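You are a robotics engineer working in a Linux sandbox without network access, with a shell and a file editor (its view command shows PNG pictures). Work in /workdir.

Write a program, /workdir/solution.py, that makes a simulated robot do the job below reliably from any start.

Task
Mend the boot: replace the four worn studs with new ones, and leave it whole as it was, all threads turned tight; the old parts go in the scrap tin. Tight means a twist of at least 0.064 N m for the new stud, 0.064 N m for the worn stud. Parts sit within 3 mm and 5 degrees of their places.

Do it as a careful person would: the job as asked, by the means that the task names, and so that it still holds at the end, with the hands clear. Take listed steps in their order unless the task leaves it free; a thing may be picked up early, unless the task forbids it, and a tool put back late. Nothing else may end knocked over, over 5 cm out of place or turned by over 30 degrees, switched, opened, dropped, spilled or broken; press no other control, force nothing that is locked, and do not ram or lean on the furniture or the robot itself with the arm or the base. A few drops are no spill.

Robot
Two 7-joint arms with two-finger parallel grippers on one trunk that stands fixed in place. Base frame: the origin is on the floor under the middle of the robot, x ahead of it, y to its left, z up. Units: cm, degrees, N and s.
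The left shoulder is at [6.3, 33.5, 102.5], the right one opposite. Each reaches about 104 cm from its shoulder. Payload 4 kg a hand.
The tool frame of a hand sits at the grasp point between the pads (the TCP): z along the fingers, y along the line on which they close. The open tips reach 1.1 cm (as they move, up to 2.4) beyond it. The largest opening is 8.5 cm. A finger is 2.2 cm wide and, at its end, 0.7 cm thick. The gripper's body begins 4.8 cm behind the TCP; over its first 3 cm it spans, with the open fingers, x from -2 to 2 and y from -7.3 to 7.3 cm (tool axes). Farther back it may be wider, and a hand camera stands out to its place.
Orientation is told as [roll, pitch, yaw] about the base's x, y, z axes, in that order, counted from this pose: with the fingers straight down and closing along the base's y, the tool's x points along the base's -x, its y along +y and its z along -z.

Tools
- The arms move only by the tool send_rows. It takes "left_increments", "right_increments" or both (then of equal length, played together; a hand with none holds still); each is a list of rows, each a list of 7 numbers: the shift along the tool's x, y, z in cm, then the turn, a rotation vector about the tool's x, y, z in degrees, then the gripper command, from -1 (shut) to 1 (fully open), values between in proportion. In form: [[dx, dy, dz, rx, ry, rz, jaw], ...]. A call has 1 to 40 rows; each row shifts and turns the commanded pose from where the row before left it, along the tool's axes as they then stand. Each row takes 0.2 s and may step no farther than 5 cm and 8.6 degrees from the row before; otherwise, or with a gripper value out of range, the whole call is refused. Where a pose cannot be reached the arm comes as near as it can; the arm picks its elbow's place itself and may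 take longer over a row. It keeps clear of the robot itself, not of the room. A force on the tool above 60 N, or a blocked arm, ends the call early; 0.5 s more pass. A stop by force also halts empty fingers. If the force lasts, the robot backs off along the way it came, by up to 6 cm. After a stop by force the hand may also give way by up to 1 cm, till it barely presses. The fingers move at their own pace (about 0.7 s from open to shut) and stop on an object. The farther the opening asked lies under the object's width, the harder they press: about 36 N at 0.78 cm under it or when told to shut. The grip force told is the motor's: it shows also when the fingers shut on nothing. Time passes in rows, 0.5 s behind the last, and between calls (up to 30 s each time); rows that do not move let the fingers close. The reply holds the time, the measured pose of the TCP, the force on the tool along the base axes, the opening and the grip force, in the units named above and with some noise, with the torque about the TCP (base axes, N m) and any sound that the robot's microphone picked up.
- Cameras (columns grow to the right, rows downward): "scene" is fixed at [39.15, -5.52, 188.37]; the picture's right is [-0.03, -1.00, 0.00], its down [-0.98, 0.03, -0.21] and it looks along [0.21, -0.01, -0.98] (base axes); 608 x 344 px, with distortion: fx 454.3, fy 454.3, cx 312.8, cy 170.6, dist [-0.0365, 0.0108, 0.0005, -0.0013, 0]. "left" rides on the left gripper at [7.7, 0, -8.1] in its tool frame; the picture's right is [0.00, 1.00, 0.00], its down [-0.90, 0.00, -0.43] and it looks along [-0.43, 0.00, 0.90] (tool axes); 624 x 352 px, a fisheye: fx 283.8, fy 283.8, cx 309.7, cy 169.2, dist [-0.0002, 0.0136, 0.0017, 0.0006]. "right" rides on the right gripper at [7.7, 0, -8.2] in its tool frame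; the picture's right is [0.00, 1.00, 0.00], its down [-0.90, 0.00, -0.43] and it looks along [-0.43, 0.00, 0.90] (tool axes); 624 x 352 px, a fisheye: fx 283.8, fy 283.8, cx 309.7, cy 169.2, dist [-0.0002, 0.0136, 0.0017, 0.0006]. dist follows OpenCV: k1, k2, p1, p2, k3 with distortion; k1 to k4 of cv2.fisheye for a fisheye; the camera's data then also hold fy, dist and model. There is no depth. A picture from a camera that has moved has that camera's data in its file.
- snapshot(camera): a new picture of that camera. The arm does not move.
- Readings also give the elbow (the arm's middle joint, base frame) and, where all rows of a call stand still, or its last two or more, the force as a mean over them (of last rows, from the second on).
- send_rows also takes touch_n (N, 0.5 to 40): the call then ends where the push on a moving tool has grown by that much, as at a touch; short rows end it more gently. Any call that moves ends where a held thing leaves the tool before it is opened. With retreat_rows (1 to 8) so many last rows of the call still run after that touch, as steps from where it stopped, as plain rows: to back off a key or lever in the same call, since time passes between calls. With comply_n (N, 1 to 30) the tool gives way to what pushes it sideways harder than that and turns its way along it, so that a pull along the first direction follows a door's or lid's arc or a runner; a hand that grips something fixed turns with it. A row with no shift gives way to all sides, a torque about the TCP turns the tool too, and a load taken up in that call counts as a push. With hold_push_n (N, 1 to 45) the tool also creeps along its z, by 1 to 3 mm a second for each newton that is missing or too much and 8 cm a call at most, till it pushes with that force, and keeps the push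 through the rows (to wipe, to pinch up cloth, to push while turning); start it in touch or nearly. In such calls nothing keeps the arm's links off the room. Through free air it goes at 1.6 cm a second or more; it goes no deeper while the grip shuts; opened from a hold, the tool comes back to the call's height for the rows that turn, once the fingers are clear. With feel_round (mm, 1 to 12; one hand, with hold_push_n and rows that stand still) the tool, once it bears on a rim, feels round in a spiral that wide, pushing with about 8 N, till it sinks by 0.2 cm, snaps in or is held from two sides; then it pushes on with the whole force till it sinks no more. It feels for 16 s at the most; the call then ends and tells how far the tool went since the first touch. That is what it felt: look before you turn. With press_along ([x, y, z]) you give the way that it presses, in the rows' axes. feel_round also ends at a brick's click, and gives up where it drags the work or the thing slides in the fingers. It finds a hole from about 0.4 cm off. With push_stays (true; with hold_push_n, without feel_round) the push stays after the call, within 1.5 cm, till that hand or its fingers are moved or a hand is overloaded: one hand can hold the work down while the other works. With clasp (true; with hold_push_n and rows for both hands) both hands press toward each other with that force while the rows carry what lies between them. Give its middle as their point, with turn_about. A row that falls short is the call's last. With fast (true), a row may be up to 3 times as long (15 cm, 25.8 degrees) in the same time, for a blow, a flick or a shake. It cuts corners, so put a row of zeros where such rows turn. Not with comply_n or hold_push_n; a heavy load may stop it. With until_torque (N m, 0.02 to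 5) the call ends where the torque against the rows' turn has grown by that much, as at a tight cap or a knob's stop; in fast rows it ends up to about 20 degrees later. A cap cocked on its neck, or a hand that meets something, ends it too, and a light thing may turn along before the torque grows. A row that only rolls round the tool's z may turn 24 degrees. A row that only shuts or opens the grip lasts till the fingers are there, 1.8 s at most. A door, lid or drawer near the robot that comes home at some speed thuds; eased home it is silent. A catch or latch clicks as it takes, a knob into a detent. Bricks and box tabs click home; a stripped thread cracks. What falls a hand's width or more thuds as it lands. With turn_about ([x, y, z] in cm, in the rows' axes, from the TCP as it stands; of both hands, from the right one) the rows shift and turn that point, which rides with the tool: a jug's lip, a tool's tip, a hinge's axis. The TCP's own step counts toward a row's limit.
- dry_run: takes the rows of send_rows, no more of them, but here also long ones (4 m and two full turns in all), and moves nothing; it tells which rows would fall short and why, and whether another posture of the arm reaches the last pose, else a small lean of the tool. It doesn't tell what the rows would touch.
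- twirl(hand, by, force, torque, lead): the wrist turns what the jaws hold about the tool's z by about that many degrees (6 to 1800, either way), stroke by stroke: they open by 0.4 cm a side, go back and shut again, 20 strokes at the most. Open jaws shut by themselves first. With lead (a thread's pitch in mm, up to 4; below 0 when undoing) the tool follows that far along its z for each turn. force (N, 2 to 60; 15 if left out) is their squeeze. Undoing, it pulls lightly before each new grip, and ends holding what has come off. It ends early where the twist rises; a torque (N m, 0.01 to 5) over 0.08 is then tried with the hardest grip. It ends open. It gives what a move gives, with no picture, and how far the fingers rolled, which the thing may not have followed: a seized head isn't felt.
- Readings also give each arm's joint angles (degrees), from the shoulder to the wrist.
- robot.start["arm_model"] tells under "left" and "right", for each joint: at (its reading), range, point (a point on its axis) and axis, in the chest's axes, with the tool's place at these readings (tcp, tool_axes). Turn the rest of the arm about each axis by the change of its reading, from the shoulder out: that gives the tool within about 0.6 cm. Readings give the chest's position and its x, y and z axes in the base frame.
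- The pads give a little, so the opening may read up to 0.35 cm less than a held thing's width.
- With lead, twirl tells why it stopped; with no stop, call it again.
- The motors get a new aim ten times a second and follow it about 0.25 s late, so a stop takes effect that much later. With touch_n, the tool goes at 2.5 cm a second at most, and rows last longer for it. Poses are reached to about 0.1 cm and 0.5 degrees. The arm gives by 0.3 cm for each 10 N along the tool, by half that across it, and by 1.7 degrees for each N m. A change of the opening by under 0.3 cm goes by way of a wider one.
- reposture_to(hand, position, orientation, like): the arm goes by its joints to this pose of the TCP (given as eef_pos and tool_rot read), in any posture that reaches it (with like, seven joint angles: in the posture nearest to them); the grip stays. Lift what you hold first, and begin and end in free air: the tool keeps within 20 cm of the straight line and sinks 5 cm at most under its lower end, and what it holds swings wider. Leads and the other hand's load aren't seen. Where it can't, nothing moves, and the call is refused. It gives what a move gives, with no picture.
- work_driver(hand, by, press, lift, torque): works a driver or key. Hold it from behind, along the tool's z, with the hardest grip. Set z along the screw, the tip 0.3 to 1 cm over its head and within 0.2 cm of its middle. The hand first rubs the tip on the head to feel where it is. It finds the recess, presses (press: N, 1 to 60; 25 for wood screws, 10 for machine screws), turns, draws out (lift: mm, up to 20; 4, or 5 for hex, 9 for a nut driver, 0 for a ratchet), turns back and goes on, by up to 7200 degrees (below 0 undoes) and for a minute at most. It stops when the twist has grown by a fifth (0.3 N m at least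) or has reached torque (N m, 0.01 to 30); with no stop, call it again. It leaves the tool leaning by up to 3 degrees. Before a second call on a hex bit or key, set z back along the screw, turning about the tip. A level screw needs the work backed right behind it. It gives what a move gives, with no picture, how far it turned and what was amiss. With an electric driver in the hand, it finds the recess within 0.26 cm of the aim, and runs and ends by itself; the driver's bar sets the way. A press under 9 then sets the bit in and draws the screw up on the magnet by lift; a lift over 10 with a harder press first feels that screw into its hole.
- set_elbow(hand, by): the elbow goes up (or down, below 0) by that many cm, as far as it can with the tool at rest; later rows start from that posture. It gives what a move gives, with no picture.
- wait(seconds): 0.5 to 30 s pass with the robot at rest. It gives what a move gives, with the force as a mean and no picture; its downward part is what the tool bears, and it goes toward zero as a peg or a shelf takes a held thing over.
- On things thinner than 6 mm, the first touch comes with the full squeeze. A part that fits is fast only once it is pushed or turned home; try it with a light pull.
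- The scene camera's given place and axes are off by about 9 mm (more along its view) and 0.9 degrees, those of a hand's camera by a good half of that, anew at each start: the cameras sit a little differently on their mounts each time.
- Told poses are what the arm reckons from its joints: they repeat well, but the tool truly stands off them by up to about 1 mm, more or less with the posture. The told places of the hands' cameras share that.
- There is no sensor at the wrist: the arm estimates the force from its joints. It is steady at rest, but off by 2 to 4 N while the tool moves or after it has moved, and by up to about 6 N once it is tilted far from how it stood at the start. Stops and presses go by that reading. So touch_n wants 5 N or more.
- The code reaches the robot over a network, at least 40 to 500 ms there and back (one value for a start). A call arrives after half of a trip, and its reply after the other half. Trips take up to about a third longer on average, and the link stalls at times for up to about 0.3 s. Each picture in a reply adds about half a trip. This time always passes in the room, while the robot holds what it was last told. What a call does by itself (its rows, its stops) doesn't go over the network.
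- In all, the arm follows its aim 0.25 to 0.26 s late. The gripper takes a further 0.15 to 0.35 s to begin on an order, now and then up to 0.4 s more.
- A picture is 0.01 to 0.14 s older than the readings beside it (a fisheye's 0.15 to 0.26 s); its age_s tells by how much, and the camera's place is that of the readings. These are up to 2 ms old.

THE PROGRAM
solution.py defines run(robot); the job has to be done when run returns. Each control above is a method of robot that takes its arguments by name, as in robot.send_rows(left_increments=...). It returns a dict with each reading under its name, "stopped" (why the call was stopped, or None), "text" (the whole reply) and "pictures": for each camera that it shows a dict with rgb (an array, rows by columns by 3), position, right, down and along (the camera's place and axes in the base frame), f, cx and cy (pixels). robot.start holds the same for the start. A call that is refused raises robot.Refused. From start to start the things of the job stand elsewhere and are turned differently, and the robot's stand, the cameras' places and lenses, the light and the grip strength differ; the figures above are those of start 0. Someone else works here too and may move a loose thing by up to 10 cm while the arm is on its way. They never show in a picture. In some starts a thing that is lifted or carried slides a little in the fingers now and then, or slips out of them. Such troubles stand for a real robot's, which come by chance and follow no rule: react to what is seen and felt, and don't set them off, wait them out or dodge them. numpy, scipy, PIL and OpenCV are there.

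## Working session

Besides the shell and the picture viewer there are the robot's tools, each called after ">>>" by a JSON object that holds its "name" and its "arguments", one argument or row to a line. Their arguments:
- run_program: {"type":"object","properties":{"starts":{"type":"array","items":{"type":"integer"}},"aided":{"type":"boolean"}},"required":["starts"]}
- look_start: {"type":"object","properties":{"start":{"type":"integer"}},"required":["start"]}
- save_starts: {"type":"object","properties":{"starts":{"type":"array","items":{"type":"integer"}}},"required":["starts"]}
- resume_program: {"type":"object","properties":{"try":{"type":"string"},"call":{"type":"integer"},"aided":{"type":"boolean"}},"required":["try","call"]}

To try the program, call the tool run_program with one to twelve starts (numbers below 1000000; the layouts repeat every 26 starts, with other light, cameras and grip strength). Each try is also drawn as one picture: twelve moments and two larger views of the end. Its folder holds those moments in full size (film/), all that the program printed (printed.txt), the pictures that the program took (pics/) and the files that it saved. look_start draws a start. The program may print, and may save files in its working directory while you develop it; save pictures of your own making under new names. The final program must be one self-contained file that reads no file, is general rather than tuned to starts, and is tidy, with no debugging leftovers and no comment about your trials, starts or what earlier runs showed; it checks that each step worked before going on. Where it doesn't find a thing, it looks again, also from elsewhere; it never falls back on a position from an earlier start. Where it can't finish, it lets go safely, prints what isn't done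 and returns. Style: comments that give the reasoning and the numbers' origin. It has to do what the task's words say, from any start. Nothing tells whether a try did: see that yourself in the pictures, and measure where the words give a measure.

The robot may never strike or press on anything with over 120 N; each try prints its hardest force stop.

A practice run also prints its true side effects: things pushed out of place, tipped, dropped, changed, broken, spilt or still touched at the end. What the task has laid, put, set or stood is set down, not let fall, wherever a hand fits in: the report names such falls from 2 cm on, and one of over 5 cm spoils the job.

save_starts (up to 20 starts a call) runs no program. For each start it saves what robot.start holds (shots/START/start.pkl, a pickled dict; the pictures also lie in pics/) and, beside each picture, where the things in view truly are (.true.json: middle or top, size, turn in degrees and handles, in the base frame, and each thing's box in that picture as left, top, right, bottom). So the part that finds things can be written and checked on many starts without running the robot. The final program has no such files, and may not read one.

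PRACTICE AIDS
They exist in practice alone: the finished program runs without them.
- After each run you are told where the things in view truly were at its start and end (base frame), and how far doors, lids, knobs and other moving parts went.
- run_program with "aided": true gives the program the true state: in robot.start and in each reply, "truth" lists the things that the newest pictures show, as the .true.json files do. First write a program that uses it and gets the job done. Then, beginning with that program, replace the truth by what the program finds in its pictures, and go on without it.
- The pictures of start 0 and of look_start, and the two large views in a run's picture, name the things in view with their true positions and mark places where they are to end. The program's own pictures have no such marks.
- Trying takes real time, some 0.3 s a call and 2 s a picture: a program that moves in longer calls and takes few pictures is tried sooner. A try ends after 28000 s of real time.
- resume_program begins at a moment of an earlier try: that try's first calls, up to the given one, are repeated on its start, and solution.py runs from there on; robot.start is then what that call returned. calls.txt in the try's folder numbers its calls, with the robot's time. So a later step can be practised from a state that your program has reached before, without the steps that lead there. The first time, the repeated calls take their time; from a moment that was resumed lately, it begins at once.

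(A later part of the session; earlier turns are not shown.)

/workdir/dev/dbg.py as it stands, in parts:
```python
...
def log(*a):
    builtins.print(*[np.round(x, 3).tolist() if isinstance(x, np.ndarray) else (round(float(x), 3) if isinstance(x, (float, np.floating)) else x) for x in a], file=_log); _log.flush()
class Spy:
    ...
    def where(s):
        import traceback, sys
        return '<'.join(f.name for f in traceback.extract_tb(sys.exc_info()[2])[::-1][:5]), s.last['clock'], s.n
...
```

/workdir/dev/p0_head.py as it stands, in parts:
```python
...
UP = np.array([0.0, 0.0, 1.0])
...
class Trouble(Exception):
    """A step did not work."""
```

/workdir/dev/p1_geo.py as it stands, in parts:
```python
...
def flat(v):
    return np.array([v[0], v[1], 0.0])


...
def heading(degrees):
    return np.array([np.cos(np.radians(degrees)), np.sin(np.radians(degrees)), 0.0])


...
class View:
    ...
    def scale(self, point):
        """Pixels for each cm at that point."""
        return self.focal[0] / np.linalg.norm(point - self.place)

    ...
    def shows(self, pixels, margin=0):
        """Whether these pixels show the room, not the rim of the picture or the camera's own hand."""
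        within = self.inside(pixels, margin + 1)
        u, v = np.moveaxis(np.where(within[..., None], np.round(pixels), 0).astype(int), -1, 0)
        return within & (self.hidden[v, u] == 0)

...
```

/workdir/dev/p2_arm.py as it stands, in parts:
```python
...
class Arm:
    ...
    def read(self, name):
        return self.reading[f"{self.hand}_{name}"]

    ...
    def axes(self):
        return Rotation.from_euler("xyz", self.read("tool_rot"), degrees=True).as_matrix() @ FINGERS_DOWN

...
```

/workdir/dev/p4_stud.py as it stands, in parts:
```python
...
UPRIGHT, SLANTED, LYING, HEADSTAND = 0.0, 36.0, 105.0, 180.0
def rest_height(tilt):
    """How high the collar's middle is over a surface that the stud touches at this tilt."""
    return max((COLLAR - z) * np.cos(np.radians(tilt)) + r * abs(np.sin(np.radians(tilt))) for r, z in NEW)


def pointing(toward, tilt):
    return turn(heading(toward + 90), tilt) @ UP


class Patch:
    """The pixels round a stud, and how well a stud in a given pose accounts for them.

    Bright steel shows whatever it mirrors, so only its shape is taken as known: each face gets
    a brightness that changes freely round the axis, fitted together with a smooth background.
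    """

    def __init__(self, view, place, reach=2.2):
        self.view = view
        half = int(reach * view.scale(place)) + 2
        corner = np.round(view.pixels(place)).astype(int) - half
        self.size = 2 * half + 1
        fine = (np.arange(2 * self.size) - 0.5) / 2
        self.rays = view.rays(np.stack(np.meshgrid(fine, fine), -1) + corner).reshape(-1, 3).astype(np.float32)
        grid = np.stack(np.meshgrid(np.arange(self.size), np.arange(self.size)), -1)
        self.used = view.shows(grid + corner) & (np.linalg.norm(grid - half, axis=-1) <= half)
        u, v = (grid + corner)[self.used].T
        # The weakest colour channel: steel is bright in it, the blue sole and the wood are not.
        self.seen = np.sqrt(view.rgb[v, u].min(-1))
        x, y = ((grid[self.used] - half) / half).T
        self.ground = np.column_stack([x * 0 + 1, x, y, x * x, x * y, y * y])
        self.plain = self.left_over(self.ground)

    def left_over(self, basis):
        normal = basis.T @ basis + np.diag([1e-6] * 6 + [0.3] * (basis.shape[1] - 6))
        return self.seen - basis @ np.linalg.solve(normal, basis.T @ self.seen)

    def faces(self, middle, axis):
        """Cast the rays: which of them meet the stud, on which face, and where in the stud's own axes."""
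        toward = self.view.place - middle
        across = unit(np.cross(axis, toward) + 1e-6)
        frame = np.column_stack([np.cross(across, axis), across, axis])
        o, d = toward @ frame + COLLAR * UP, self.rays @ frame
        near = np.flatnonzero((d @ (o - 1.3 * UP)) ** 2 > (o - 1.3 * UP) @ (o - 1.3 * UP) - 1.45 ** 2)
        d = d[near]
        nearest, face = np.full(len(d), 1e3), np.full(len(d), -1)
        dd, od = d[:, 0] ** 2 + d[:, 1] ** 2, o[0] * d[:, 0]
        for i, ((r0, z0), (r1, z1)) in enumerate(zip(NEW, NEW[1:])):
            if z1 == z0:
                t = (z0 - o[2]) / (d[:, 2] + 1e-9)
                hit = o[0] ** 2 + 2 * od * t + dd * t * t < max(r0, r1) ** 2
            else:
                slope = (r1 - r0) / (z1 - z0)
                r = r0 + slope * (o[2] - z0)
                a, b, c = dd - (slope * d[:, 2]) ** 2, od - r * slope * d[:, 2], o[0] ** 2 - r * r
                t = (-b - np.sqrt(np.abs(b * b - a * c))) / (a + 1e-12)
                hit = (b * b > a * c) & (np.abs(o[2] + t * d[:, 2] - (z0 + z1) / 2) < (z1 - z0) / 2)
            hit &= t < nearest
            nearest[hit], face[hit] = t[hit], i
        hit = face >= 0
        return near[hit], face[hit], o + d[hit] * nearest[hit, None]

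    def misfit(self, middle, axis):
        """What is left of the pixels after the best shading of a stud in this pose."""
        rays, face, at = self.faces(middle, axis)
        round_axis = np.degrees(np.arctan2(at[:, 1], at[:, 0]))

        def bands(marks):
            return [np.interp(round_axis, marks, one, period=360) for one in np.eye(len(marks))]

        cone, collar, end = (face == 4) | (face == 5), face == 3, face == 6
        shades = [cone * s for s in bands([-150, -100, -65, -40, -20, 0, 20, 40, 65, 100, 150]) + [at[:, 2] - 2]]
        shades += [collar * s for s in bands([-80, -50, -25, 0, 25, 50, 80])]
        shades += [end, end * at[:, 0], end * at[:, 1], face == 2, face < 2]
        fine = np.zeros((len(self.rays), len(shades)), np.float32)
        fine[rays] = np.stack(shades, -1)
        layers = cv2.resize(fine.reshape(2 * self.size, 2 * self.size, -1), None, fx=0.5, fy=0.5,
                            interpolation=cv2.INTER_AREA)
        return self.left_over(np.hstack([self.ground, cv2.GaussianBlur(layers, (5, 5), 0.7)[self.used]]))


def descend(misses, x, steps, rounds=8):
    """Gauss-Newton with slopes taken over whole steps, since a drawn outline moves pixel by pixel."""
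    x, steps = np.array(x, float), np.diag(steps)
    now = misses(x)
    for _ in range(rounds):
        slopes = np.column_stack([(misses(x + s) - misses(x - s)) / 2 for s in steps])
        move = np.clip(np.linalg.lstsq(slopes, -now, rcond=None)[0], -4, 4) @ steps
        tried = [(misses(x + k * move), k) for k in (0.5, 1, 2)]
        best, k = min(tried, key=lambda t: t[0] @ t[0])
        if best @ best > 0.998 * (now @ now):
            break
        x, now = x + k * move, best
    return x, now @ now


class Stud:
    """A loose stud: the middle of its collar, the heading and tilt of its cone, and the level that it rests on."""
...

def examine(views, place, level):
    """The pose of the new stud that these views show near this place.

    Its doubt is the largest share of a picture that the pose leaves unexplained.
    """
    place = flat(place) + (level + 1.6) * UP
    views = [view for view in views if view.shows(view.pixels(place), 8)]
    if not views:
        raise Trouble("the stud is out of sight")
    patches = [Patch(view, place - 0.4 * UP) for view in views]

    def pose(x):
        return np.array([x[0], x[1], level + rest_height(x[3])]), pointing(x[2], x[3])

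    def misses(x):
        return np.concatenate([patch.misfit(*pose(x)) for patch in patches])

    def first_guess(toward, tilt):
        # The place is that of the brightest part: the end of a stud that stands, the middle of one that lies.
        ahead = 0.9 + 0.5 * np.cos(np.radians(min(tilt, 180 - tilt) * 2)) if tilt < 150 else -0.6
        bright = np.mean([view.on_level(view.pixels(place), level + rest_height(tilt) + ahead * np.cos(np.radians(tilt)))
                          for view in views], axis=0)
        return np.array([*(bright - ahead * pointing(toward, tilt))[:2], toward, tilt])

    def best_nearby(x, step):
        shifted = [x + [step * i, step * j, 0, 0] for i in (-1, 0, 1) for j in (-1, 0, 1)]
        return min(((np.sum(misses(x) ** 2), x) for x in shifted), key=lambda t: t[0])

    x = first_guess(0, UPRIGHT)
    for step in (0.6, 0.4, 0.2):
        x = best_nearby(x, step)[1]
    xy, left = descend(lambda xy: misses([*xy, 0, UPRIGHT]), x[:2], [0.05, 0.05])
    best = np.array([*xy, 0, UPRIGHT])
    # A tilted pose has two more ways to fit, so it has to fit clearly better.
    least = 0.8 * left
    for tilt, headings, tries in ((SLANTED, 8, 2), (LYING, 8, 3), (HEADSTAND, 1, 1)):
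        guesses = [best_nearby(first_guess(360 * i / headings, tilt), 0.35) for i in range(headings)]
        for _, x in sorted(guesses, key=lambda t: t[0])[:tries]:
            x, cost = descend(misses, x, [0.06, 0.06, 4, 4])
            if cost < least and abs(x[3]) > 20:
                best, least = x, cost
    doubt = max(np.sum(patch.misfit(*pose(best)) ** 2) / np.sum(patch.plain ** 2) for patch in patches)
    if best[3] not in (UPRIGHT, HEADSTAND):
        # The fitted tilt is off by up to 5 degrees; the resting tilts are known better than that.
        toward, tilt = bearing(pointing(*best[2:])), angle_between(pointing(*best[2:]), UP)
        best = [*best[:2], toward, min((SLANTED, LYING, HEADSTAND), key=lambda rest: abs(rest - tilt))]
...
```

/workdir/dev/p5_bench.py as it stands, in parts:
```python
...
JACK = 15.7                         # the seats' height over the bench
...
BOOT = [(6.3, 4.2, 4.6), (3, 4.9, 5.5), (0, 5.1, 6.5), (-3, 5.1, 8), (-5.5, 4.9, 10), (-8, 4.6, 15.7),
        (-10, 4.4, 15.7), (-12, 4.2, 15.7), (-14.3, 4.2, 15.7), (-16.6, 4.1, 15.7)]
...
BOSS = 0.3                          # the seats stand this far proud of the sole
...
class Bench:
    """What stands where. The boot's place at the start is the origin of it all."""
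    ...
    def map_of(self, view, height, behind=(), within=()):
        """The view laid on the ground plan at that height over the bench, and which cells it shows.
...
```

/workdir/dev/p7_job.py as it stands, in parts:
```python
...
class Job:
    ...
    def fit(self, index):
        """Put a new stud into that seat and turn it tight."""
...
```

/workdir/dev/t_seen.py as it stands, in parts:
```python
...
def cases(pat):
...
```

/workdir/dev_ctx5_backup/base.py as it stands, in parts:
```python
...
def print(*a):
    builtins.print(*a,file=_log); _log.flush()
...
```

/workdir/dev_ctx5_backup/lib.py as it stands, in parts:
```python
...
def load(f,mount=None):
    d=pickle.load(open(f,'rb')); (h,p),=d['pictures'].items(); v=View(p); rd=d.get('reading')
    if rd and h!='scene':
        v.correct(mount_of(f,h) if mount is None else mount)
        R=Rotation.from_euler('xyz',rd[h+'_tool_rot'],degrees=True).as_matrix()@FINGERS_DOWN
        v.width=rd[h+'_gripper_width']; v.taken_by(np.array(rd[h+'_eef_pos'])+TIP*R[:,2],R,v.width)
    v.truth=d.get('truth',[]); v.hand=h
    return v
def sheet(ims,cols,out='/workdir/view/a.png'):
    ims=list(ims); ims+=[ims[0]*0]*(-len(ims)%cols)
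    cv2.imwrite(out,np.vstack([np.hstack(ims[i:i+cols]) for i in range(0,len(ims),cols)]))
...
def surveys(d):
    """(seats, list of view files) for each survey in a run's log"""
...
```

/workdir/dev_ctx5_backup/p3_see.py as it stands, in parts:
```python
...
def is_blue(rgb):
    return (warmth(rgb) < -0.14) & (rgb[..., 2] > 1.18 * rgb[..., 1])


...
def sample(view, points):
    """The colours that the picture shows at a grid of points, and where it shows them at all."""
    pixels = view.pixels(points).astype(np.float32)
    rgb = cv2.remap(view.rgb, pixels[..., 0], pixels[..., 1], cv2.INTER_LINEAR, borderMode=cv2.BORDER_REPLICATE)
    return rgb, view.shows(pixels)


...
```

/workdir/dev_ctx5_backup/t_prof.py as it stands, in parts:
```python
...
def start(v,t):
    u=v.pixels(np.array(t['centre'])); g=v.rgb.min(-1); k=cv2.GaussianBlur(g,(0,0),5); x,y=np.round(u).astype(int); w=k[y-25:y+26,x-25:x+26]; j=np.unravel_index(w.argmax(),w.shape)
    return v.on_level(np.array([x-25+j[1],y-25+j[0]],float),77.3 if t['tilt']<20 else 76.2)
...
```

```bash
cd /workdir && cp -r dev dev_ctx6_backup && python3 - <<'E'
s=open('dev/p4_stud.py').read()
a=s.index('class Patch:'); b=s.index('    def faces(self')
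s=s[:a]+'''class Patch:
    """The pixels round a stud, and how well a stud in a given pose accounts for them.

    Bright steel shows whatever it mirrors, so only its shape is taken as known: each face gets
    a brightness that changes freely round the axis, fitted together with the background.
    """

    def __init__(self, view, place, reach):
        self.view = view
        # About 10 samples to a centimetre are enough, however near the camera is.
        self.pitch = max(1.0, view.scale(place) / 14)
        half = int(reach * view.scale(place) / self.pitch) + 1
        self.size, centre = 2 * half + 1, view.pixels(place)

        def grid(steps):
            return (centre + self.pitch * np.stack(np.meshgrid(steps, steps), -1)).astype(np.float32)

        self.rays = view.rays(grid((np.arange(2 * self.size) - 0.5) / 2 - half)).reshape(-1, 3).astype(np.float32)
        pixels = grid(np.arange(-half, half + 1))
        self.used = view.shows(pixels) & (np.linalg.norm(pixels - centre, axis=-1) <= half * self.pitch)
        # The weakest colour channel: steel is bright in it, the blue sole and the wood are not.
        tone = (16 * np.sqrt(view.rgb.min(-1))).clip(0, 255).astype(np.uint8)
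        # A median over 4 cm takes the stud out and leaves long edges in.
        behind = cv2.medianBlur(tone, 2 * int(2 * view.scale(place)) + 1)
        self.seen, self.behind = (cv2.remap(picture.astype(np.float32) / 16, pixels, None, cv2.INTER_LINEAR)[self.used]
                                  for picture in (tone, behind))
        x, y = ((pixels[self.used] - centre) / (half * self.pitch)).T
        self.ground = np.column_stack([x * 0 + 1, x, y, x * x, x * y, y * y])
        self.plain = self.left_over(self.seen - self.behind, self.ground)

    @staticmethod
    def left_over(seen, basis):
        normal = basis.T @ basis + np.diag([1e-6] * 6 + [0.3] * (basis.shape[1] - 6))
        return seen - basis @ np.linalg.solve(normal, basis.T @ seen)

'''+s[b:]
a=s.index('    def misfit(self'); b=s.index('def descend(')
s=s[:a]+'''    def layers(self, middle, axis):
        """One picture for each part of the stud that may have a brightness of its own; the first is its whole outline."""
        rays, face, at = self.faces(middle, axis)
        round_axis = np.degrees(np.arctan2(at[:, 1], at[:, 0]))

        def bands(marks):
            return [np.interp(round_axis, marks, one, period=360) for one in np.eye(len(marks))]

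        cone, collar, end = (face == 4) | (face == 5), face == 3, face == 6
        shades = [face >= 0, cone * (at[:, 2] - 2), end, end * at[:, 0], end * at[:, 1], face == 2, face < 2]
        shades += [cone * s for s in bands([-150, -100, -65, -40, -20, 0, 20, 40, 65, 100, 150])]
        shades += [collar * s for s in bands([-80, -50, -25, 0, 25, 50, 80])]
        fine = np.zeros((len(self.rays), len(shades)), np.float32)
        fine[rays] = np.stack(shades, -1)
        coarse = cv2.resize(fine.reshape(2 * self.size, 2 * self.size, -1), None, fx=0.5, fy=0.5, interpolation=cv2.INTER_AREA)
        return cv2.GaussianBlur(coarse, (5, 5), 0.7 / self.pitch)

    def misfit(self, middle, axis):
        """What is left of the pixels after the best shading of a stud in this pose."""
        layers = self.layers(middle, axis)[self.used]
        behind = self.behind - layers[:, 0] * (self.behind - np.median(self.behind))
        return self.left_over(self.seen - behind, np.hstack([self.ground, layers]))

    def accounted(self, middle, axis, shifts):
        """How much a stud in this pose accounts for after each of these shifts: all at once, by correlation."""
        layers = self.layers(middle, axis)
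        flat_layers = layers.reshape(-1, layers.shape[-1]).astype(float)
        lower = np.linalg.cholesky(flat_layers.T @ flat_layers + 0.3 * np.eye(layers.shape[-1]))
        odd = np.zeros(self.used.shape, np.float32)
        odd[self.used] = self.plain
        sums = np.stack([cv2.filter2D(odd, -1, layer, borderType=cv2.BORDER_CONSTANT) for layer in cv2.split(layers)])
        energy = np.sum(np.linalg.solve(lower, sums.reshape(len(sums), -1)) ** 2, axis=0).reshape(odd.shape)
        moved = (self.view.pixels(middle + shifts) - self.view.pixels(middle)) / self.pitch + self.size // 2
        return ndimage.map_coordinates(energy, moved.T[::-1], order=1)


'''+s[b:]
a=s.index('def examine(')
s=s[:a]+'''def examine(views, place, level):
    """The pose of the new stud that these views show within 1.6 cm of this place.

    Its doubt is the share of the pictures that the pose leaves unexplained.
    """
    place = flat(place) + (level + 1.2) * UP
    views = [view for view in views if view.shows(view.pixels(place), 8)]
    if not views:
        raise Trouble("the stud is out of sight")

    def pose(x):
        return np.array([x[0], x[1], level + rest_height(x[3])]), pointing(x[2], x[3])

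    # First every resting pose is tried at every place.
    patches = [Patch(view, place, 3.2) for view in views]
    shifts = np.array([[x, y, 0] for x in range(-16, 17) for y in range(-16, 17) if np.hypot(x, y) <= 16]) / 10
    guesses = []
    for tilt, headings in ((UPRIGHT, 1), (SLANTED, 12), (LYING, 18), (HEADSTAND, 1)):
        for toward in np.arange(headings) * 360 / headings:
            shares = sum(patch.accounted(*pose([*place[:2], toward, tilt]), shifts) for patch in patches)
            guesses.append((shares.max(), np.array([*(place + shifts[shares.argmax()])[:2], toward, tilt])))
    guesses = [x for _, x in sorted(guesses, key=lambda guess: -guess[0])]

    # Then the best few, and the best of each tilt, are fitted closely.
    middle, axis = pose(guesses[0])
    patches = [Patch(view, middle + 0.25 * axis, 2.2) for view in views]
    fits = []
    for rank, x in enumerate(guesses):
        if rank < 3 or x[3] != HEADSTAND and all(x[3] != fit[3] for _, fit in fits):
            free = 2 if x[3] in (UPRIGHT, HEADSTAND) else 3
            fitted, left = descend(lambda y: np.concatenate([patch.misfit(*pose([*y, *x[free:]])) for patch in patches]),
                                   x[:free], [0.06, 0.06, 5][:free])
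            fits.append((left / sum(patch.plain @ patch.plain for patch in patches), np.array([*fitted, *x[free:]])))
    doubt, best = min(fits, key=lambda fit: fit[0])
    stud = Stud(best, level, best[2], best[3], doubt)
    stud.fits = fits  #dbg
    return stud
'''
open('dev/p4_stud.py','w').write(s)
E
cat > dev/t_bench.py <<'E'
import os; os.environ['OMP_NUM_THREADS']=os.environ['OPENBLAS_NUM_THREADS']='1'
exec(open('/workdir/dev/lib.py').read()); cv2.setNumThreads(1)
from multiprocessing import Pool
C=pickle.load(open('/workdir/view/cases.pkl','rb'))
def cls(t): return -1 if not t else 0 if t[0][3]<15 else 36 if t[0][3]<60 else 105 if t[0][3]<150 else 180
def one(i):
    c=C[i]; rng=np.random.default_rng(i)
    p=np.array(c['truth'][0][1]) if c['truth'] else c['mid']
    V=[load(f) for f in c['files'][-3:]]; V=[v for v in V if v.hand==V[-1].hand]
    level=c['mid'][2]-rest_height(c['tilt']); t=time.time()
    try: s=examine(V,p+(heading(rng.uniform(0,360))*rng.uniform(0,1.1) if c['truth'] else 0),level)
    except Trouble: return i,None
    by={}
    for d,x in s.fits: by[int(x[3])]=min(by.get(int(x[3]),9),round(float(d),2))
    err=(s.middle+.25*pointing(s.toward,s.tilt)-p)[:2]
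    return i,dict(true=cls(c['truth']),tilt=s.tilt,doubt=s.doubt,by=by,err=err,t=time.time()-t,n=len(V),toward=s.toward,level=level)
if __name__=='__main__':
    sel=sys.argv[1]
    I=[i for i,c in enumerate(C) if (bool(c['truth']) if sel=='real' else not c['truth'] and (c['doubt']<.62 or i%3==0))] if sel in('real','none') else list(map(int,sys.argv[1:]))
    R=dict(Pool(2).map(one,I,1)); pickle.dump(R,open(f'/workdir/view/bench_{sel}.pkl','wb'))
    R={i:r for i,r in R.items() if r}
    print('time',np.mean([r['t'] for r in R.values()]))
    for k in (0,36,105,-1):
        r=[r for r in R.values() if r['true']==k]
        if r: print(k,len(r),'right',sum(x['tilt']==k for x in r),'doubt',np.percentile([x['doubt'] for x in r],[0,10,50,90,100]).round(2),'err',np.percentile([np.linalg.norm(x['err']) for x in r],[50,90,100]).round(2))
    for i,r in R.items():
        v=sorted(r['by'].values())
        if r['true']>=0 and (r['tilt']!=r['true'] or v[0]>.8*v[1] or v[0]>.42) or r['true']<0 and r['doubt']<.55 or len(I)<20: print(i,C[i]['d'][-7:],r['n'],'true',r['true'],r['by'],r['err'].round(2),round(r['level'],1))
E
time python3 dev/t_bench.py real
```

```text
time 4.133161886022725
0 56 right 56 doubt [0.05 0.09 0.18 0.24 0.32] err [0.13 0.2  0.45]
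36 12 right 12 doubt [0.08 0.09 0.12 0.23 0.31] err [0.17 0.3  0.37]
105 41 right 39 doubt [0.05 0.07 0.17 0.31 0.38] err [0.23 0.38 1.23]
25 start30 3 true 36 {36: 0.31, 105: 0.38, 0: 0.38} [ 0.23 -0.2 ] 75.0
53 start30 2 true 105 {36: 0.36, 105: 0.36, 0: 0.39} [ 1.17 -0.39] 90.4
68 start30 2 true 105 {105: 0.26, 36: 0.32, 0: 0.44} [ 0.57 -0.15] 90.4
69 start30 3 true 105 {105: 0.33, 36: 0.37, 0: 0.43} [ 0.56 -0.11] 90.4
70 start30 3 true 105 {105: 0.38, 36: 0.38, 0: 0.45} [ 0.2 -0.2] 90.4
111 start35 2 true 0 {0: 0.31, 36: 0.38, 105: 0.51} [-0.11  0.  ] 75.1
112 start35 2 true 0 {0: 0.32, 36: 0.39, 105: 0.52} [-0.16 -0.03] 75.1
144 start54 2 true 0 {0: 0.22, 36: 0.23, 105: 0.27} [-0.45  0.03] 90.6
245 start75 2 true 0 {0: 0.11, 36: 0.13, 105: 0.24} [0.03 0.01] 75.1
249 start88 2 true 0 {36: 0.27, 0: 0.22, 105: 0.33} [ 0.02 -0.08] 74.9
real	3m47.565s
user	6m44.879s
sys	0m21.358s
```

```bash
cd /workdir && time python3 dev/t_bench.py none
```

```text
time 3.704637481320289
-1 93 right 0 doubt [0.05 0.39 0.51 0.65 0.81] err [1.08 1.98 2.58]
18 start30 2 true -1 {0: 0.05, 36: 0.07, 105: 0.15} [-0.   -0.01] 75.0
36 start30 2 true -1 {36: 0.48, 0: 0.49, 105: 0.5} [-0.12 -0.14] 75.0
46 start30 2 true -1 {36: 0.39, 105: 0.43, 0: 0.49} [-0.29 -0.91] 75.0
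47 start30 2 true -1 {36: 0.42, 105: 0.41, 0: 0.59} [ 0.59 -0.09] 76.2
48 start30 3 true -1 {36: 0.47, 105: 0.45, 0: 0.64} [ 0.69 -0.07] 76.2
49 start30 2 true -1 {105: 0.39, 36: 0.43, 0: 0.52} [-0.2  -1.56] 75.0
51 start30 2 true -1 {36: 0.38, 105: 0.36, 0: 0.47} [-0.4  -0.09] 76.1
52 start30 3 true -1 {36: 0.4, 105: 0.45, 0: 0.53} [-0.16  0.07] 74.9
60 start30 2 true -1 {105: 0.34, 36: 0.33, 0: 0.47} [0.52 0.04] 75.0
61 start30 2 true -1 {36: 0.44, 105: 0.41, 0: 0.56} [-0.15  0.77] 74.9
62 start30 3 true -1 {105: 0.46, 36: 0.49, 0: 0.6} [-0.05  0.28] 74.9
63 start30 3 true -1 {36: 0.55, 105: 0.55, 0: 0.67} [-1.38  0.16] 74.9
71 start30 2 true -1 {36: 0.3, 105: 0.42, 0: 0.44} [1.43 0.24] 75.0
72 start30 2 true -1 {105: 0.45, 36: 0.5, 0: 0.61} [-0.26  0.44] 74.9
74 start30 2 true -1 {36: 0.46, 105: 0.44, 0: 0.6} [-0.14  0.66] 74.9
75 start30 3 true -1 {105: 0.46, 36: 0.49, 0: 0.62} [-0.65  0.13] 74.9
82 start30 2 true -1 {36: 0.49, 105: 0.52, 0: 0.52} [ 0.24 -0.1 ] 75.0
90 start30 2 true -1 {105: 0.42, 36: 0.45, 0: 0.51} [-0.6  -0.81] 76.2
91 start30 3 true -1 {105: 0.39, 36: 0.39, 0: 0.51} [-0.26 -1.05] 75.0
93 start30 2 true -1 {105: 0.46, 36: 0.48, 0: 0.58} [-0.4   1.37] 74.9
96 start30 2 true -1 {36: 0.38, 105: 0.42, 0: 0.48} [-0.29 -0.97] 75.0
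97 start30 2 true -1 {36: 0.39, 105: 0.37, 0: 0.5} [-0.35 -0.26] 76.1
98 start30 3 true -1 {36: 0.39, 105: 0.42, 0: 0.48} [-0.19  0.16] 74.9
99 start30 2 true -1 {105: 0.52, 36: 0.48, 0: 0.58} [-0.53 -2.03] 75.0
138 start54 2 true -1 {36: 0.29, 105: 0.28, 0: 0.39} [ 0.3  -0.01] 75.2
139 start54 3 true -1 {36: 0.28, 105: 0.3, 0: 0.41} [-0.36 -0.47] 75.2
156 start63 2 true -1 {105: 0.48, 36: 0.51, 0: 0.74} [ 1.99 -0.44] 74.9
162 start63 2 true -1 {36: 0.49, 105: 0.61, 0: 0.88} [-1.53 -1.27] 74.9
167 start63 2 true -1 {105: 0.52, 36: 0.54, 0: 0.63} [ 1.13 -0.02] 74.9
168 start63 3 true -1 {105: 0.49, 36: 0.49, 0: 0.58} [-0.28 -0.02] 74.9
170 start63 2 true -1 {105: 0.51, 36: 0.59, 0: 0.71} [-2.06  0.09] 74.9
171 start63 2 true -1 {36: 0.55, 105: 0.56, 0: 0.65} [1.08 0.73] 74.9
172 start63 2 true -1 {105: 0.52, 36: 0.59, 0: 0.7} [0.54 0.28] 74.9
173 start63 2 true -1 {105: 0.45, 36: 0.51, 0: 0.6} [-0.02  0.05] 75.0
174 start63 2 true -1 {36: 0.53, 105: 0.61, 0: 0.6} [1.19 0.64] 74.9
175 start63 2 true -1 {105: 0.51, 36: 0.64, 0: 0.7} [-0.25 -1.07] 74.9
183 start63 2 true -1 {105: 0.46, 36: 0.83, 0: 0.62} [ 2.02 -1.37] 76.2
186 start63 2 true -1 {105: 0.58, 36: 0.52, 0: 0.63} [-0.58  1.26] 74.9
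189 start63 2 true -1 {105: 0.34, 36: 0.43, 0: 0.6} [-0.03  0.61] 74.9
190 start63 2 true -1 {36: 0.49, 105: 0.52, 0: 0.68} [-1.77  0.56] 74.9
195 start63 2 true -1 {105: 0.44, 36: 0.46, 0: 0.62} [-0.31 -0.02] 76.1
196 start63 2 true -1 {105: 0.45, 36: 0.47, 0: 0.59} [0.96 0.32] 74.9
204 start63 2 true -1 {105: 0.4, 36: 0.42, 0: 0.56} [-0.04 -0.04] 74.9
209 start63 2 true -1 {36: 0.56, 105: 0.54, 0: 0.74} [ 1.38 -0.23] 76.1
213 start63 2 true -1 {36: 0.47, 0: 0.5, 105: 0.51} [ 0.1  -0.65] 74.9
214 start63 2 true -1 {105: 0.48, 36: 0.54, 0: 0.63} [-0.26 -0.1 ] 74.9
216 start63 2 true -1 {36: 0.48, 0: 0.52, 105: 0.54} [0.62 0.77] 74.9
217 start63 2 true -1 {105: 0.46, 36: 0.69, 0: 0.73} [0.05 0.36] 74.9
218 start63 2 true -1 {105: 0.51, 36: 0.53, 0: 0.72} [ 0.96 -0.66] 76.2
225 start63 2 true -1 {36: 0.54, 105: 0.55, 0: 0.58} [0.36 0.92] 74.9
228 start63 2 true -1 {105: 0.43, 36: 0.48, 0: 0.61} [-0.74 -0.4 ] 74.9
229 start63 2 true -1 {105: 0.43, 36: 0.53, 0: 0.63} [0.51 0.25] 74.9
231 start63 2 true -1 {105: 0.45, 36: 0.66, 0: 0.72} [0.09 0.67] 74.9
239 start63 2 true -1 {36: 0.51, 105: 0.51, 0: 0.69} [-1.68  0.34] 74.9
240 start63 3 true -1 {105: 0.41, 36: 0.43, 0: 0.6} [-1.27  0.14] 74.9
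real	2m55.523s
user	5m20.226s
sys	0m15.384s
```

```bash
cd /workdir && cat > dev/t_sole.py <<'E'
exec(open('/workdir/dev/lib.py').read())
ims=[]
for d,k in (('015_start63',5),('015_start35',3),('015_start54',6),('015_start88',7),('015_start30',9)):
    seats,F=surveys('runs/'+d)[k]; B=Bench(seats); V=[load(f) for f in F]
    u=B.ground@B.axes[:,0]-B.origin@B.axes[:,0]; v=B.ground@B.axes[:,1]-B.origin@B.axes[:,1]
    cs=np.flatnonzero((u[0]>-22)&(u[0]<13)); rs=np.flatnonzero(np.abs(v[:,0])<7.5)
    for view in V[:8]:
        rgb,shown=B.map_of(view,JACK-BOSS)
        im=(rgb*np.where(shown,1,.3)[...,None])[rs][:,cs][::-1,:,::-1].astype(np.uint8).copy()
        for pu,r,_ in BOOT: cv2.circle(im,(int((pu+22)/.15),50),int((r-.6)/.15),(0,255,255),1) if view is V[0] else 0
        ims.append(im)
    ims+=[ims[0]*0]*(8-len(V))
ims=[cv2.resize(i,(280,120)) for i in ims]
sheet(ims,4)
E
python3 dev/t_sole.py
```

```text
(no output)
```

View /workdir/view/a.png

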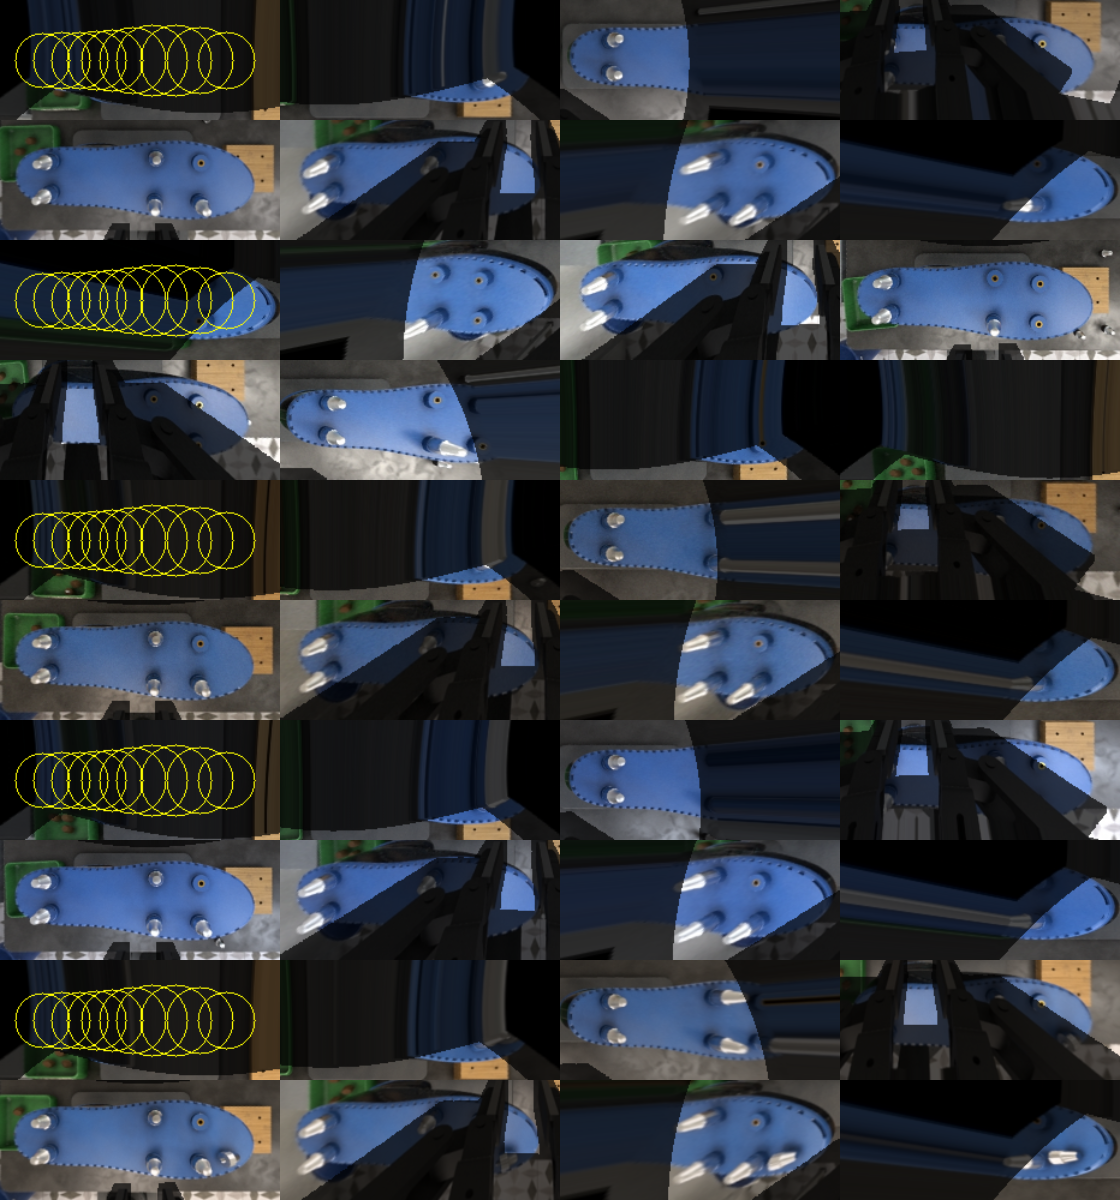

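```bash
cd /workdir && cat > dev/t_height.py <<'E'
exec(open('/workdir/dev/lib.py').read())
tot=0
ims=[]
for d in ('015_start32','015_start40','015_start42'):
    S=surveys('runs/'+d); B=Bench(S[0][0])
    V=[load(f) for f in sorted(glob.glob('runs/'+d+'/v*.pkl'))[:60]]
    V=[v for v in V if v.hand!='scene' and v.hand==load(S[0][1][0]).hand]
    u,w=np.meshgrid(np.arange(-21,12,.1),np.arange(-6,6,.1)); G=B.origin+u[...,None]*B.axes[:,0]+w[...,None]*B.axes[:,1]
    Z=np.arange(-2,.5,.1); cost=[]
    V=V[:22]
    for z in Z:
        D=[];M=[]
        for v in V:
            rgb,sh=sample(v,G+z*UP); g=np.log(rgb[...,2]+5); dd=cv2.GaussianBlur(g,(0,0),.8)-cv2.GaussianBlur(g,(0,0),3)
            r=G+z*UP-v.place; ok=sh&is_blue(rgb)&(-r[...,2]>.6*np.linalg.norm(r,axis=-1))&(np.linalg.norm(r,axis=-1)<24)
            ok=cv2.erode(ok.astype(np.uint8),np.ones((7,7)))>0
            D.append(np.clip(dd,-.05,.05)*ok);M.append(ok)
        D=np.array(D);M=np.array(M); s=D.sum(0); q=(D*D).sum(0); n=M.sum(0)
        num=cv2.GaussianBlur((s*s-q)/np.maximum(n-1,1),(0,0),8); den=cv2.GaussianBlur(q*(n>1),(0,0),8)+1e-6
        cost.append(num/den)
    cost=np.array(cost); H=Z[cost.argmax(0)]; Q=cost.max(0)
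    print(d,len(V),B.origin[2])
    for vv in (-3,0,3):
        print(vv,' '.join(f"{uu}:{H[int((vv+6)*10),int((uu+21)*10)]:.1f}({Q[int((vv+6)*10),int((uu+21)*10)]*10:.0f})" for uu in range(-18,10,2)))
E
python3 dev/t_height.py
```

```text
015_start32 22 90.799
-3 -18:-0.2(8) -16:-0.2(5) -14:-0.6(8) -12:-0.6(9) -10:-0.6(9) -8:-0.6(9) -6:-0.6(8) -4:0.3(7) -2:-0.2(6) 0:-0.3(5) 2:-0.1(4) 4:-0.1(6) 6:-0.9(7) 8:-1.2(8)
0 -18:-0.5(4) -16:-0.3(5) -14:-0.6(6) -12:-0.7(2) -10:-0.5(1) -8:-0.1(1) -6:-0.7(2) -4:-0.2(5) -2:-0.5(5) 0:-0.4(3) 2:-0.5(5) 4:-0.5(5) 6:-0.5(1) 8:-1.1(6)
3 -18:-0.8(8) -16:-0.9(4) -14:-0.7(7) -12:-0.6(8) -10:-0.6(7) -8:-0.6(8) -6:-0.6(7) -4:0.3(5) -2:-0.2(6) 0:-0.4(6) 2:0.4(8) 4:-0.7(7) 6:-0.8(9) 8:-0.9(9)
015_start40 22 90.759
-3 -18:0.1(8) -16:-0.6(5) -14:-0.9(7) -12:-0.7(7) -10:-0.7(7) -8:-0.6(7) -6:-0.5(7) -4:0.3(7) -2:-0.3(5) 0:-0.4(6) 2:-0.6(8) 4:0.4(7) 6:-0.9(7) 8:-1.1(9)
0 -18:-0.6(5) -16:-0.6(6) -14:-0.6(6) -12:0.1(2) -10:-0.7(1) -8:0.0(1) -6:-0.4(1) -4:-0.5(5) -2:-0.5(5) 0:-0.2(3) 2:-0.5(6) 4:-0.8(6) 6:-0.9(2) 8:-1.1(5)
3 -18:-0.8(7) -16:-0.8(5) -14:-0.9(9) -12:-0.7(8) -10:-0.5(8) -8:-0.4(8) -6:-0.6(8) -4:0.4(9) -2:-0.6(7) 0:-0.5(6) 2:-0.6(8) 4:-0.6(8) 6:-0.8(8) 8:-1.0(9)
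015_start42 21 90.756
-3 -18:-0.1(9) -16:-0.5(4) -14:-0.7(7) -12:-0.6(7) -10:-0.5(7) -8:-0.5(7) -6:-0.5(7) -4:-0.2(3) -2:-0.2(5) 0:-0.4(5) 2:0.1(4) 4:0.2(6) 6:-1.0(8) 8:-1.2(9)
0 -18:-0.7(6) -16:-0.5(6) -14:-0.6(7) -12:-0.7(3) -10:-0.5(2) -8:-0.8(1) -6:-0.6(2) -4:-0.5(5) -2:-0.5(5) 0:0.2(3) 2:-0.2(4) 4:-0.4(5) 6:-0.8(2) 8:-1.1(7)
3 -18:-0.6(8) -16:-0.4(4) -14:-0.8(8) -12:-0.7(9) -10:-0.4(8) -8:-0.5(8) -6:-0.6(8) -4:0.4(6) -2:-0.6(7) 0:-0.5(6) 2:0.4(7) 4:-0.7(7) 6:-0.9(9) 8:-1.1(9)
```

```bash
cd /workdir && grep -n -B7 -A3 -m1 TROUBLE runs/015_start59/log.txt | cut -c1-330; echo; grep -n -B4 -A2 'did not get there' runs/015_start63/log.txt | cut -c1-330 | head -30;  grep -n -B3 -A1 'did not get there' runs/015_start30/log.txt | cut -c1-330 | head
```

```text
1-#1 3.7 repos r   [31.98, -41.03, 112.91] [0.0, 0.2, -87.1] F [0.7, -0.6, -0.1] Tz 0.14 w 8.51 0.0 [-12, -5, 4, 96, 0, 89, 110] 
2-#2 18.1 repos l   [32.02, 40.97, 112.91] [0.0, 0.3, 87.0] F [1.4, 0.3, 0.1] Tz 0.1 w 8.51 0.1 [-14, -5, 3, 96, 0, 89, 110] 
3-#4 20.6 send_ l 9  [38.07, 46.1, 108.08] [-0.5, -0.3, 142.3] F [0.2, 0.0, 1.9] Tz 0.07 w 8.51 0.0 [-17, 4, 5, 95, 0, 79, 60] 
4-#6 22.9 send_ l 7  [31.96, 40.99, 112.94] [0.0, 0.0, 86.9] F [1.4, 1.0, 1.5] Tz 0.0 w 8.51 0.1 [-13, -5, 3, 96, 0, 89, 109] 
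5-#7 27.8 send_ r 24  [35.89, 37.15, 100.45] [24.5, -5.9, -9.0] F [-1.8, -1.6, 1.2] Tz -0.2 w 8.51 0.1 [56, 52, -32, 43, 29, 64, 93] ['right hand out of reach, approached as far as the arm can: row 21 (row 21: the arm would m']
6:TROUBLE Finding the boot Trouble('the right hand did not get there (out of reach)') ('follow<go<look_from<calibrate<prepare', 27.8, 7)
7-#8 29.4 send_ r 2  [35.87, 37.09, 100.48] [24.5, -5.9, -9.0] F [-2.2, -1.4, 0.8] Tz -0.24 w 2.74 0.0 [56, 52, -32, 43, 29, 64, 93] 
8-#9 33.4 repos r   [31.97, -41.0, 112.92] [-0.1, 0.1, -87.1] F [-0.6, -1.2, 0.9] Tz -0.04 w 2.74 0.1 [-13, -5, 3, 96, 0, 89, 109] 
9-#10 34.2 repos l   [31.97, 41.03, 112.93] [0.1, 0.0, 87.2] F [0.6, -0.3, 0.7] Tz -0.21 w 8.51 0.1 [-13, -5, 3, 96, 0, 89, 109] 

247-#277 641.9 send_ l 7  [51.83, -23.57, 99.16] [8.6, 6.9, -179.4] F [0.8, 0.2, 0.2] Tz 0.02 w 2.72 0.1 [54, 58, 17, 22, -15, 88, -47] 
248-survey 8 2.5/0.02@10,10 2.4/0.02@19,8 2.4/0.02@11,-11 2.4/0.02@25,9 0.7/0.03@39,-17 0.7/0.02@-21,-3 0.6/0.02@-17,-17 0.6/0.03@31,-17 0.6/0.02@20,-17 True True True
249-#279 654.6 send_ l 5  [52.6, -21.08, 98.12] [7.6, 0.3, -140.3] F [1.5, 0.3, 1.3] Tz -0.01 w 2.72 0.1 [52, 59, 20, 22, -18, 92, -84] 
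250-#280 656.5 send_ l 24  [51.77, -21.83, 97.75] [9.9, 29.5, -137.0] F [0.7, 1.0, 2.3] Tz -0.08 w 2.72 0.1 [69, 63, 35, 23, 0, 90, -94] ['left hand out of reach, approached as far as the arm can: row 6 (row 6: the arm would meet']
251:TROUBLE Trouble('the left hand did not get there (out of reach)') ('follow<come_down<look_aslant<inspect<fetch', 656.5, 280)
252-#281 657.5 send_ l 2  [51.77, -21.83, 97.75] [9.8, 29.5, -137.0] F [0.7, 0.9, 2.3] Tz -0.08 w 2.72 0.0 [69, 63, 35, 23, 0, 90, -94] 
253-#282 659.9 send_ l 9  [51.85, -23.63, 99.17] [8.5, 6.7, -178.8] F [0.8, 1.0, 1.2] Tz -0.03 w 2.72 0.0 [53, 58, 15, 21, -14, 89, -48] 
--
581-#642 1493.5 send_ l 7  [51.85, -23.68, 99.12] [8.7, 6.9, -179.3] F [0.5, 1.1, -0.3] Tz -0.06 w 2.72 0.1 [60, 61, 59, 23, -53, 93, -40] 
582-survey 8 2.5/0.02@10,9 1.8/0.00@7,3^ 0.9/0.02@-16,-17 0.7/0.03@39,-17 0.7/0.02@20,-17 0.7/0.02@13,-17 0.6/0.02@-21,-3 0.6/0.02@6,-17 0.6/0.02@25,-17 True True True
583-#644 1498.8 send_ l 5  [50.31, -22.84, 98.11] [7.8, -0.1, -140.5] F [0.0, 0.3, 0.6] Tz 0.01 w 2.72 0.1 [62, 62, 63, 24, -56, 97, -79] 
584-#645 1500.8 send_ l 30  [49.52, -23.41, 97.84] [9.7, 24.4, -137.7] F [-0.1, 1.1, 2.3] Tz -0.16 w 2.72 0.2 [74, 67, 74, 24, -41, 94, -86] ['left hand out of reach, approached as far as the arm can: row 7 (row 7: the arm would meet']
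585:TROUBLE Trouble('the left hand did not get there (out of reach)') ('follow<come_down<look_aslant<inspect<fetch', 1500.8, 645)
586-#646 1501.8 send_ l 2  [49.53, -23.41, 97.84] [9.7, 24.4, -137.7] F [-0.1, 1.1, 2.3] Tz -0.17 w 2.72 0.0 [74, 67, 74, 24, -41, 94, -86] 
587-#647 1504.1 send_ l 8  [51.87, -23.64, 99.16] [8.9, 7.3, -179.0] F [1.4, 2.6, 0.7] Tz -0.09 w 2.72 0.1 [61, 61, 60, 25, -53, 93, -40] 
--
1309-#1669 3533.9 send_ l 7  [51.88, -23.59, 99.19] [8.7, 6.9, -179.4] F [0.9, 1.2, 1.5] Tz 0.01 w 2.72 0.1 [60, 60, 54, 23, -49, 92, -40] 
1310-survey 8 2.5/0.02@10,10 1.8/0.00@7,3^ 0.9/0.02@-16,-17 0.7/0.03@39,-17 0.7/0.02@13,-17 0.6/0.02@-21,-3 0.6/0.02@25,-17 0.6/0.01@20,-17 0.6/0.01@7,-2 True True True
1311-#1671 3539.4 send_ l 5  [50.54, -22.75, 98.04] [7.6, 0.0, -140.6] F [1.6, 0.9, 0.9] Tz 0.07 w 2.72 0.2 [61, 62, 58, 23, -52, 96, -80] 
1312-#1672 3541.4 send_ l 30  [49.76, -23.31, 97.86] [9.8, 25.0, -137.5] F [1.3, 1.2, 2.8] Tz -0.02 w 2.72 0.0 [73, 66, 69, 23, -37, 94, -87] ['left hand out of reach, approached as far as the arm can: row 7 (row 7: the arm would meet']
1313:TROUBLE Trouble('the left hand did not get there (out of reach)') ('follow<come_down<look_aslant<inspect<fetch', 3541.4, 1672)
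1314-#1673 3542.4 send_ l 2  [49.77, -23.3, 97.89] [9.8, 25.0, -137.5] F [1.4, 1.2, 2.5] Tz -0.01 w 2.72 0.1 [73, 66, 69, 23, -37, 94, -87] 
1315-#1674 3544.8 send_ l 9  [51.86, -23.64, 99.1] [8.5, 7.1, -178.9] F [2.5, 1.3, 1.6] Tz -0.02 w 2.72 0.1 [60, 61, 55, 23, -50, 93, -41] 
1327-TROUBLE Trouble('there is no stud between the fingers') ('check_held<close<pick<fetch', 3727.7, 1635)
1328-#1636 3729.7 send_ l 2  [89.46, 27.46, 78.12] [-0.3, 33.5, 169.3] F [3.6, -1.6, 1.4] Tz 0.29 w 2.71 0.0 [12, 69, 28, 51, -49, 35, 35] 
1329-#1637 3735.4 send_ l 24  [75.89, 27.25, 97.07] [-0.1, 4.8, 169.0] F [3.2, -1.8, 0.6] Tz 0.01 w 2.71 0.0 [10, 60, 36, 23, -33, 95, 13] 
1330:TROUBLE Fitting the far toe stud Trouble('the left hand did not get there (out of reach)') ('follow<rise<back_off<recover<fetch', 3735.4, 1637)
1331-#1638 3736.5 send_ l 2  [75.89, 27.2, 97.11] [-0.1, 4.8, 168.9] F [3.1, -1.6, 0.4] Tz 0.03 w 2.71 0.0 [10, 60, 36, 23, -33, 95, 13] 
--
1893-#2415 5429.6 send_ l 2  [88.4, 26.0, 80.71] [-0.2, 22.1, 175.1] F [3.8, -1.2, 2.5] Tz 0.19 w 2.71 0.0 [173, -77, 128, 29, 54, 62, -12] 
1894-#2416 5434.8 send_ l 21  [76.05, 26.05, 98.21] [0.3, 5.7, 175.2] F [2.2, -2.4, 1.5] Tz 0.09 w 2.71 0.0 [175, -63, 122, 22, 51, 97, -9] 
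1895-#2417 5436.6 send_ l 16  [70.47, 16.29, 98.49] [0.6, 4.5, 176.5] F [3.2, -0.9, 1.8] Tz 0.03 w 2.71 0.1 [175, -64, 97, 39, 70, 100, -32] ['left hand out of reach, approached as far as the arm can: row 4 (row 4: joint 1 at its end']
1896:TROUBLE Trouble('the left hand did not get there (out of reach)') ('follow<go<look_from<survey<fetch', 5436.6, 2417)
```

```bash
cd /workdir && ls runs/015_start32 | grep -v '^v0' ; python3 - <<'E'
import glob,re,numpy as np,pickle
for d in sorted(glob.glob('runs/015_*')):
    st=pickle.load(open(d+'/start.pkl','rb'))
    F=sorted(glob.glob(d+'/v*.pkl'))
    W={}
    for f in F[:12]:
        for t in pickle.load(open(f,'rb')).get('truth',[]):
            if t['name']=='worn stud' and t['centre'][2]>90: W[tuple(np.round(t['centre'][:2],0))]=np.array(t['centre'])
    T=[t for t in pickle.load(open(F[-1],'rb')).get('truth',[]) if t['name']=='new stud']
    out=[]
    for t in T:
        c=np.array(t['centre']); w=min(W.values(),key=lambda w:np.linalg.norm(w-c))
        if np.linalg.norm((w-c)[:2])<2: out.append(round(float(np.linalg.norm((w-c)[:2])),2))
    print(d[-7:],out)
E
```

```text
calls.txt
film
film.png
log.txt
pics
printed.txt
solution.py
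start.pkl
start29 [0.2, 0.1, 0.14, 0.22]
start30 [0.0, 0.14, 0.1]
start32 [0.22, 0.1, 0.14, 0.2]
start35 [0.2, 0.2, 0.0, 0.28]
start40 [0.1, 0.0, 0.14, 0.1]
start42 [0.1, 0.14, 0.0, 0.14]
start43 [0.2, 0.2, 0.28, 0.0]
start54 [0.22, 0.3, 0.36, 0.1]
start59 []
start63 [0.22, 0.14, 0.22]
start75 [0.2, 0.0, 0.2, 0.28]
start88 [0.2, 0.1, 0.22]
```

```bash
cd /workdir && head -c 1500 runs/015_start59/calls.txt; echo; cat runs/015_start59/printed.txt | head -5; python3 - <<'E'
exec(open('/workdir/dev/lib.py').read())
for d in sorted(glob.glob('runs/01[345]_*'),key=lambda d:int(d.split('start')[1])%26):
    st=pickle.load(open(d+'/start.pkl','rb'))
    T=st.get('truth',[]); b=[t for t in T if t['name']=='rugby boot']
    if b: print(int(d.split('start')[1])%26,b[0]['centre'][:2],b[0]['yaw'],end=' | ')
E
```

```text
1 3.7 s reposture_to
2 18.1 s reposture_to
3 18.2 s snapshot
4 20.6 s send_rows
5 20.7 s snapshot
6 22.9 s send_rows
7 27.8 s send_rows
8 29.4 s send_rows
9 33.4 s reposture_to
10 34.2 s reposture_to
11 34.2 s snapshot
12 36.7 s send_rows
13 36.8 s snapshot
14 39.0 s send_rows
15 43.9 s send_rows
16 44.9 s send_rows
17 48.9 s reposture_to
18 49.6 s reposture_to
19 49.7 s snapshot
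20 52.2 s send_rows
21 52.2 s snapshot
22 54.5 s send_rows
23 59.2 s send_rows
24 60.2 s send_rows
25 64.2 s reposture_to
26 65.0 s reposture_to
27 65.0 s snapshot
28 67.5 s send_rows
29 67.5 s snapshot
30 69.7 s send_rows
31 74.6 s send_rows
32 75.6 s send_rows
33 79.6 s reposture_to
34 80.4 s reposture_to
35 80.4 s snapshot
36 82.9 s send_rows
37 82.9 s snapshot
38 85.2 s send_rows
39 90.7 s send_rows
40 92.4 s send_rows
41 96.4 s reposture_to
42 97.2 s reposture_to
43 97.2 s snapshot
44 99.7 s send_rows
45 99.8 s snapshot
46 102.0 s send_rows
47 106.9 s send_rows
48 107.9 s send_rows
49 112.6 s send_rows

Finding the boot: the right hand did not get there (out of reach)
Finding the boot: the right hand did not get there (out of reach)
Finding the boot: the right hand did not get there (out of reach)
Finding the boot: the right hand did not get there (out of reach)
Finding the boot: the right hand did not get there (out of reach)
0 [61.9, 4.2] -90.0 | 1 [66.9, -5.8] -90.0 | 2 [66.9, -0.8] -90.0 | 2 [66.9, -0.8] -90.0 | 3 [66.9, -10.8] -90.0 | 4 [66.9, -10.8] -90.0 | 5 [56.9, 9.2] -90.0 | 6 [61.9, -0.8] -90.0 | 7 [37.3, 50.3] -45.0 | 7 [37.3, 50.3] -45.0 | 8 [66.9, -5.8] -90.0 | 9 [61.9, -5.8] -90.0 | 10 [61.9, 4.2] -90.0 | 10 [61.9, 4.2] -90.0 | 10 [61.9, 4.2] -90.0 | 11 [61.9, 9.2] -90.0 | 11 [61.9, 9.2] -90.0 | 12 [61.9, -10.8] -90.0 | 13 [56.9, 4.2] -90.0 | 13 [56.9, 4.2] -90.0 | 14 [56.9, -5.8] -90.0 | 15 [61.9, -5.8] -90.0 | 16 [61.9, -0.8] -90.0 | 17 [66.9, -5.8] -90.0 | 18 [44.3, 43.3] -45.0 | 19 [61.9, -5.8] -90.0 | 21 [66.9, -0.8] -90.0 | 23 [61.9, 9.2] -90.0 | 23 [61.9, 9.2] -90.0 | 24 [51.4, 43.3] -45.0 | 25 [56.9, 4.2] -90.0 | 
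```

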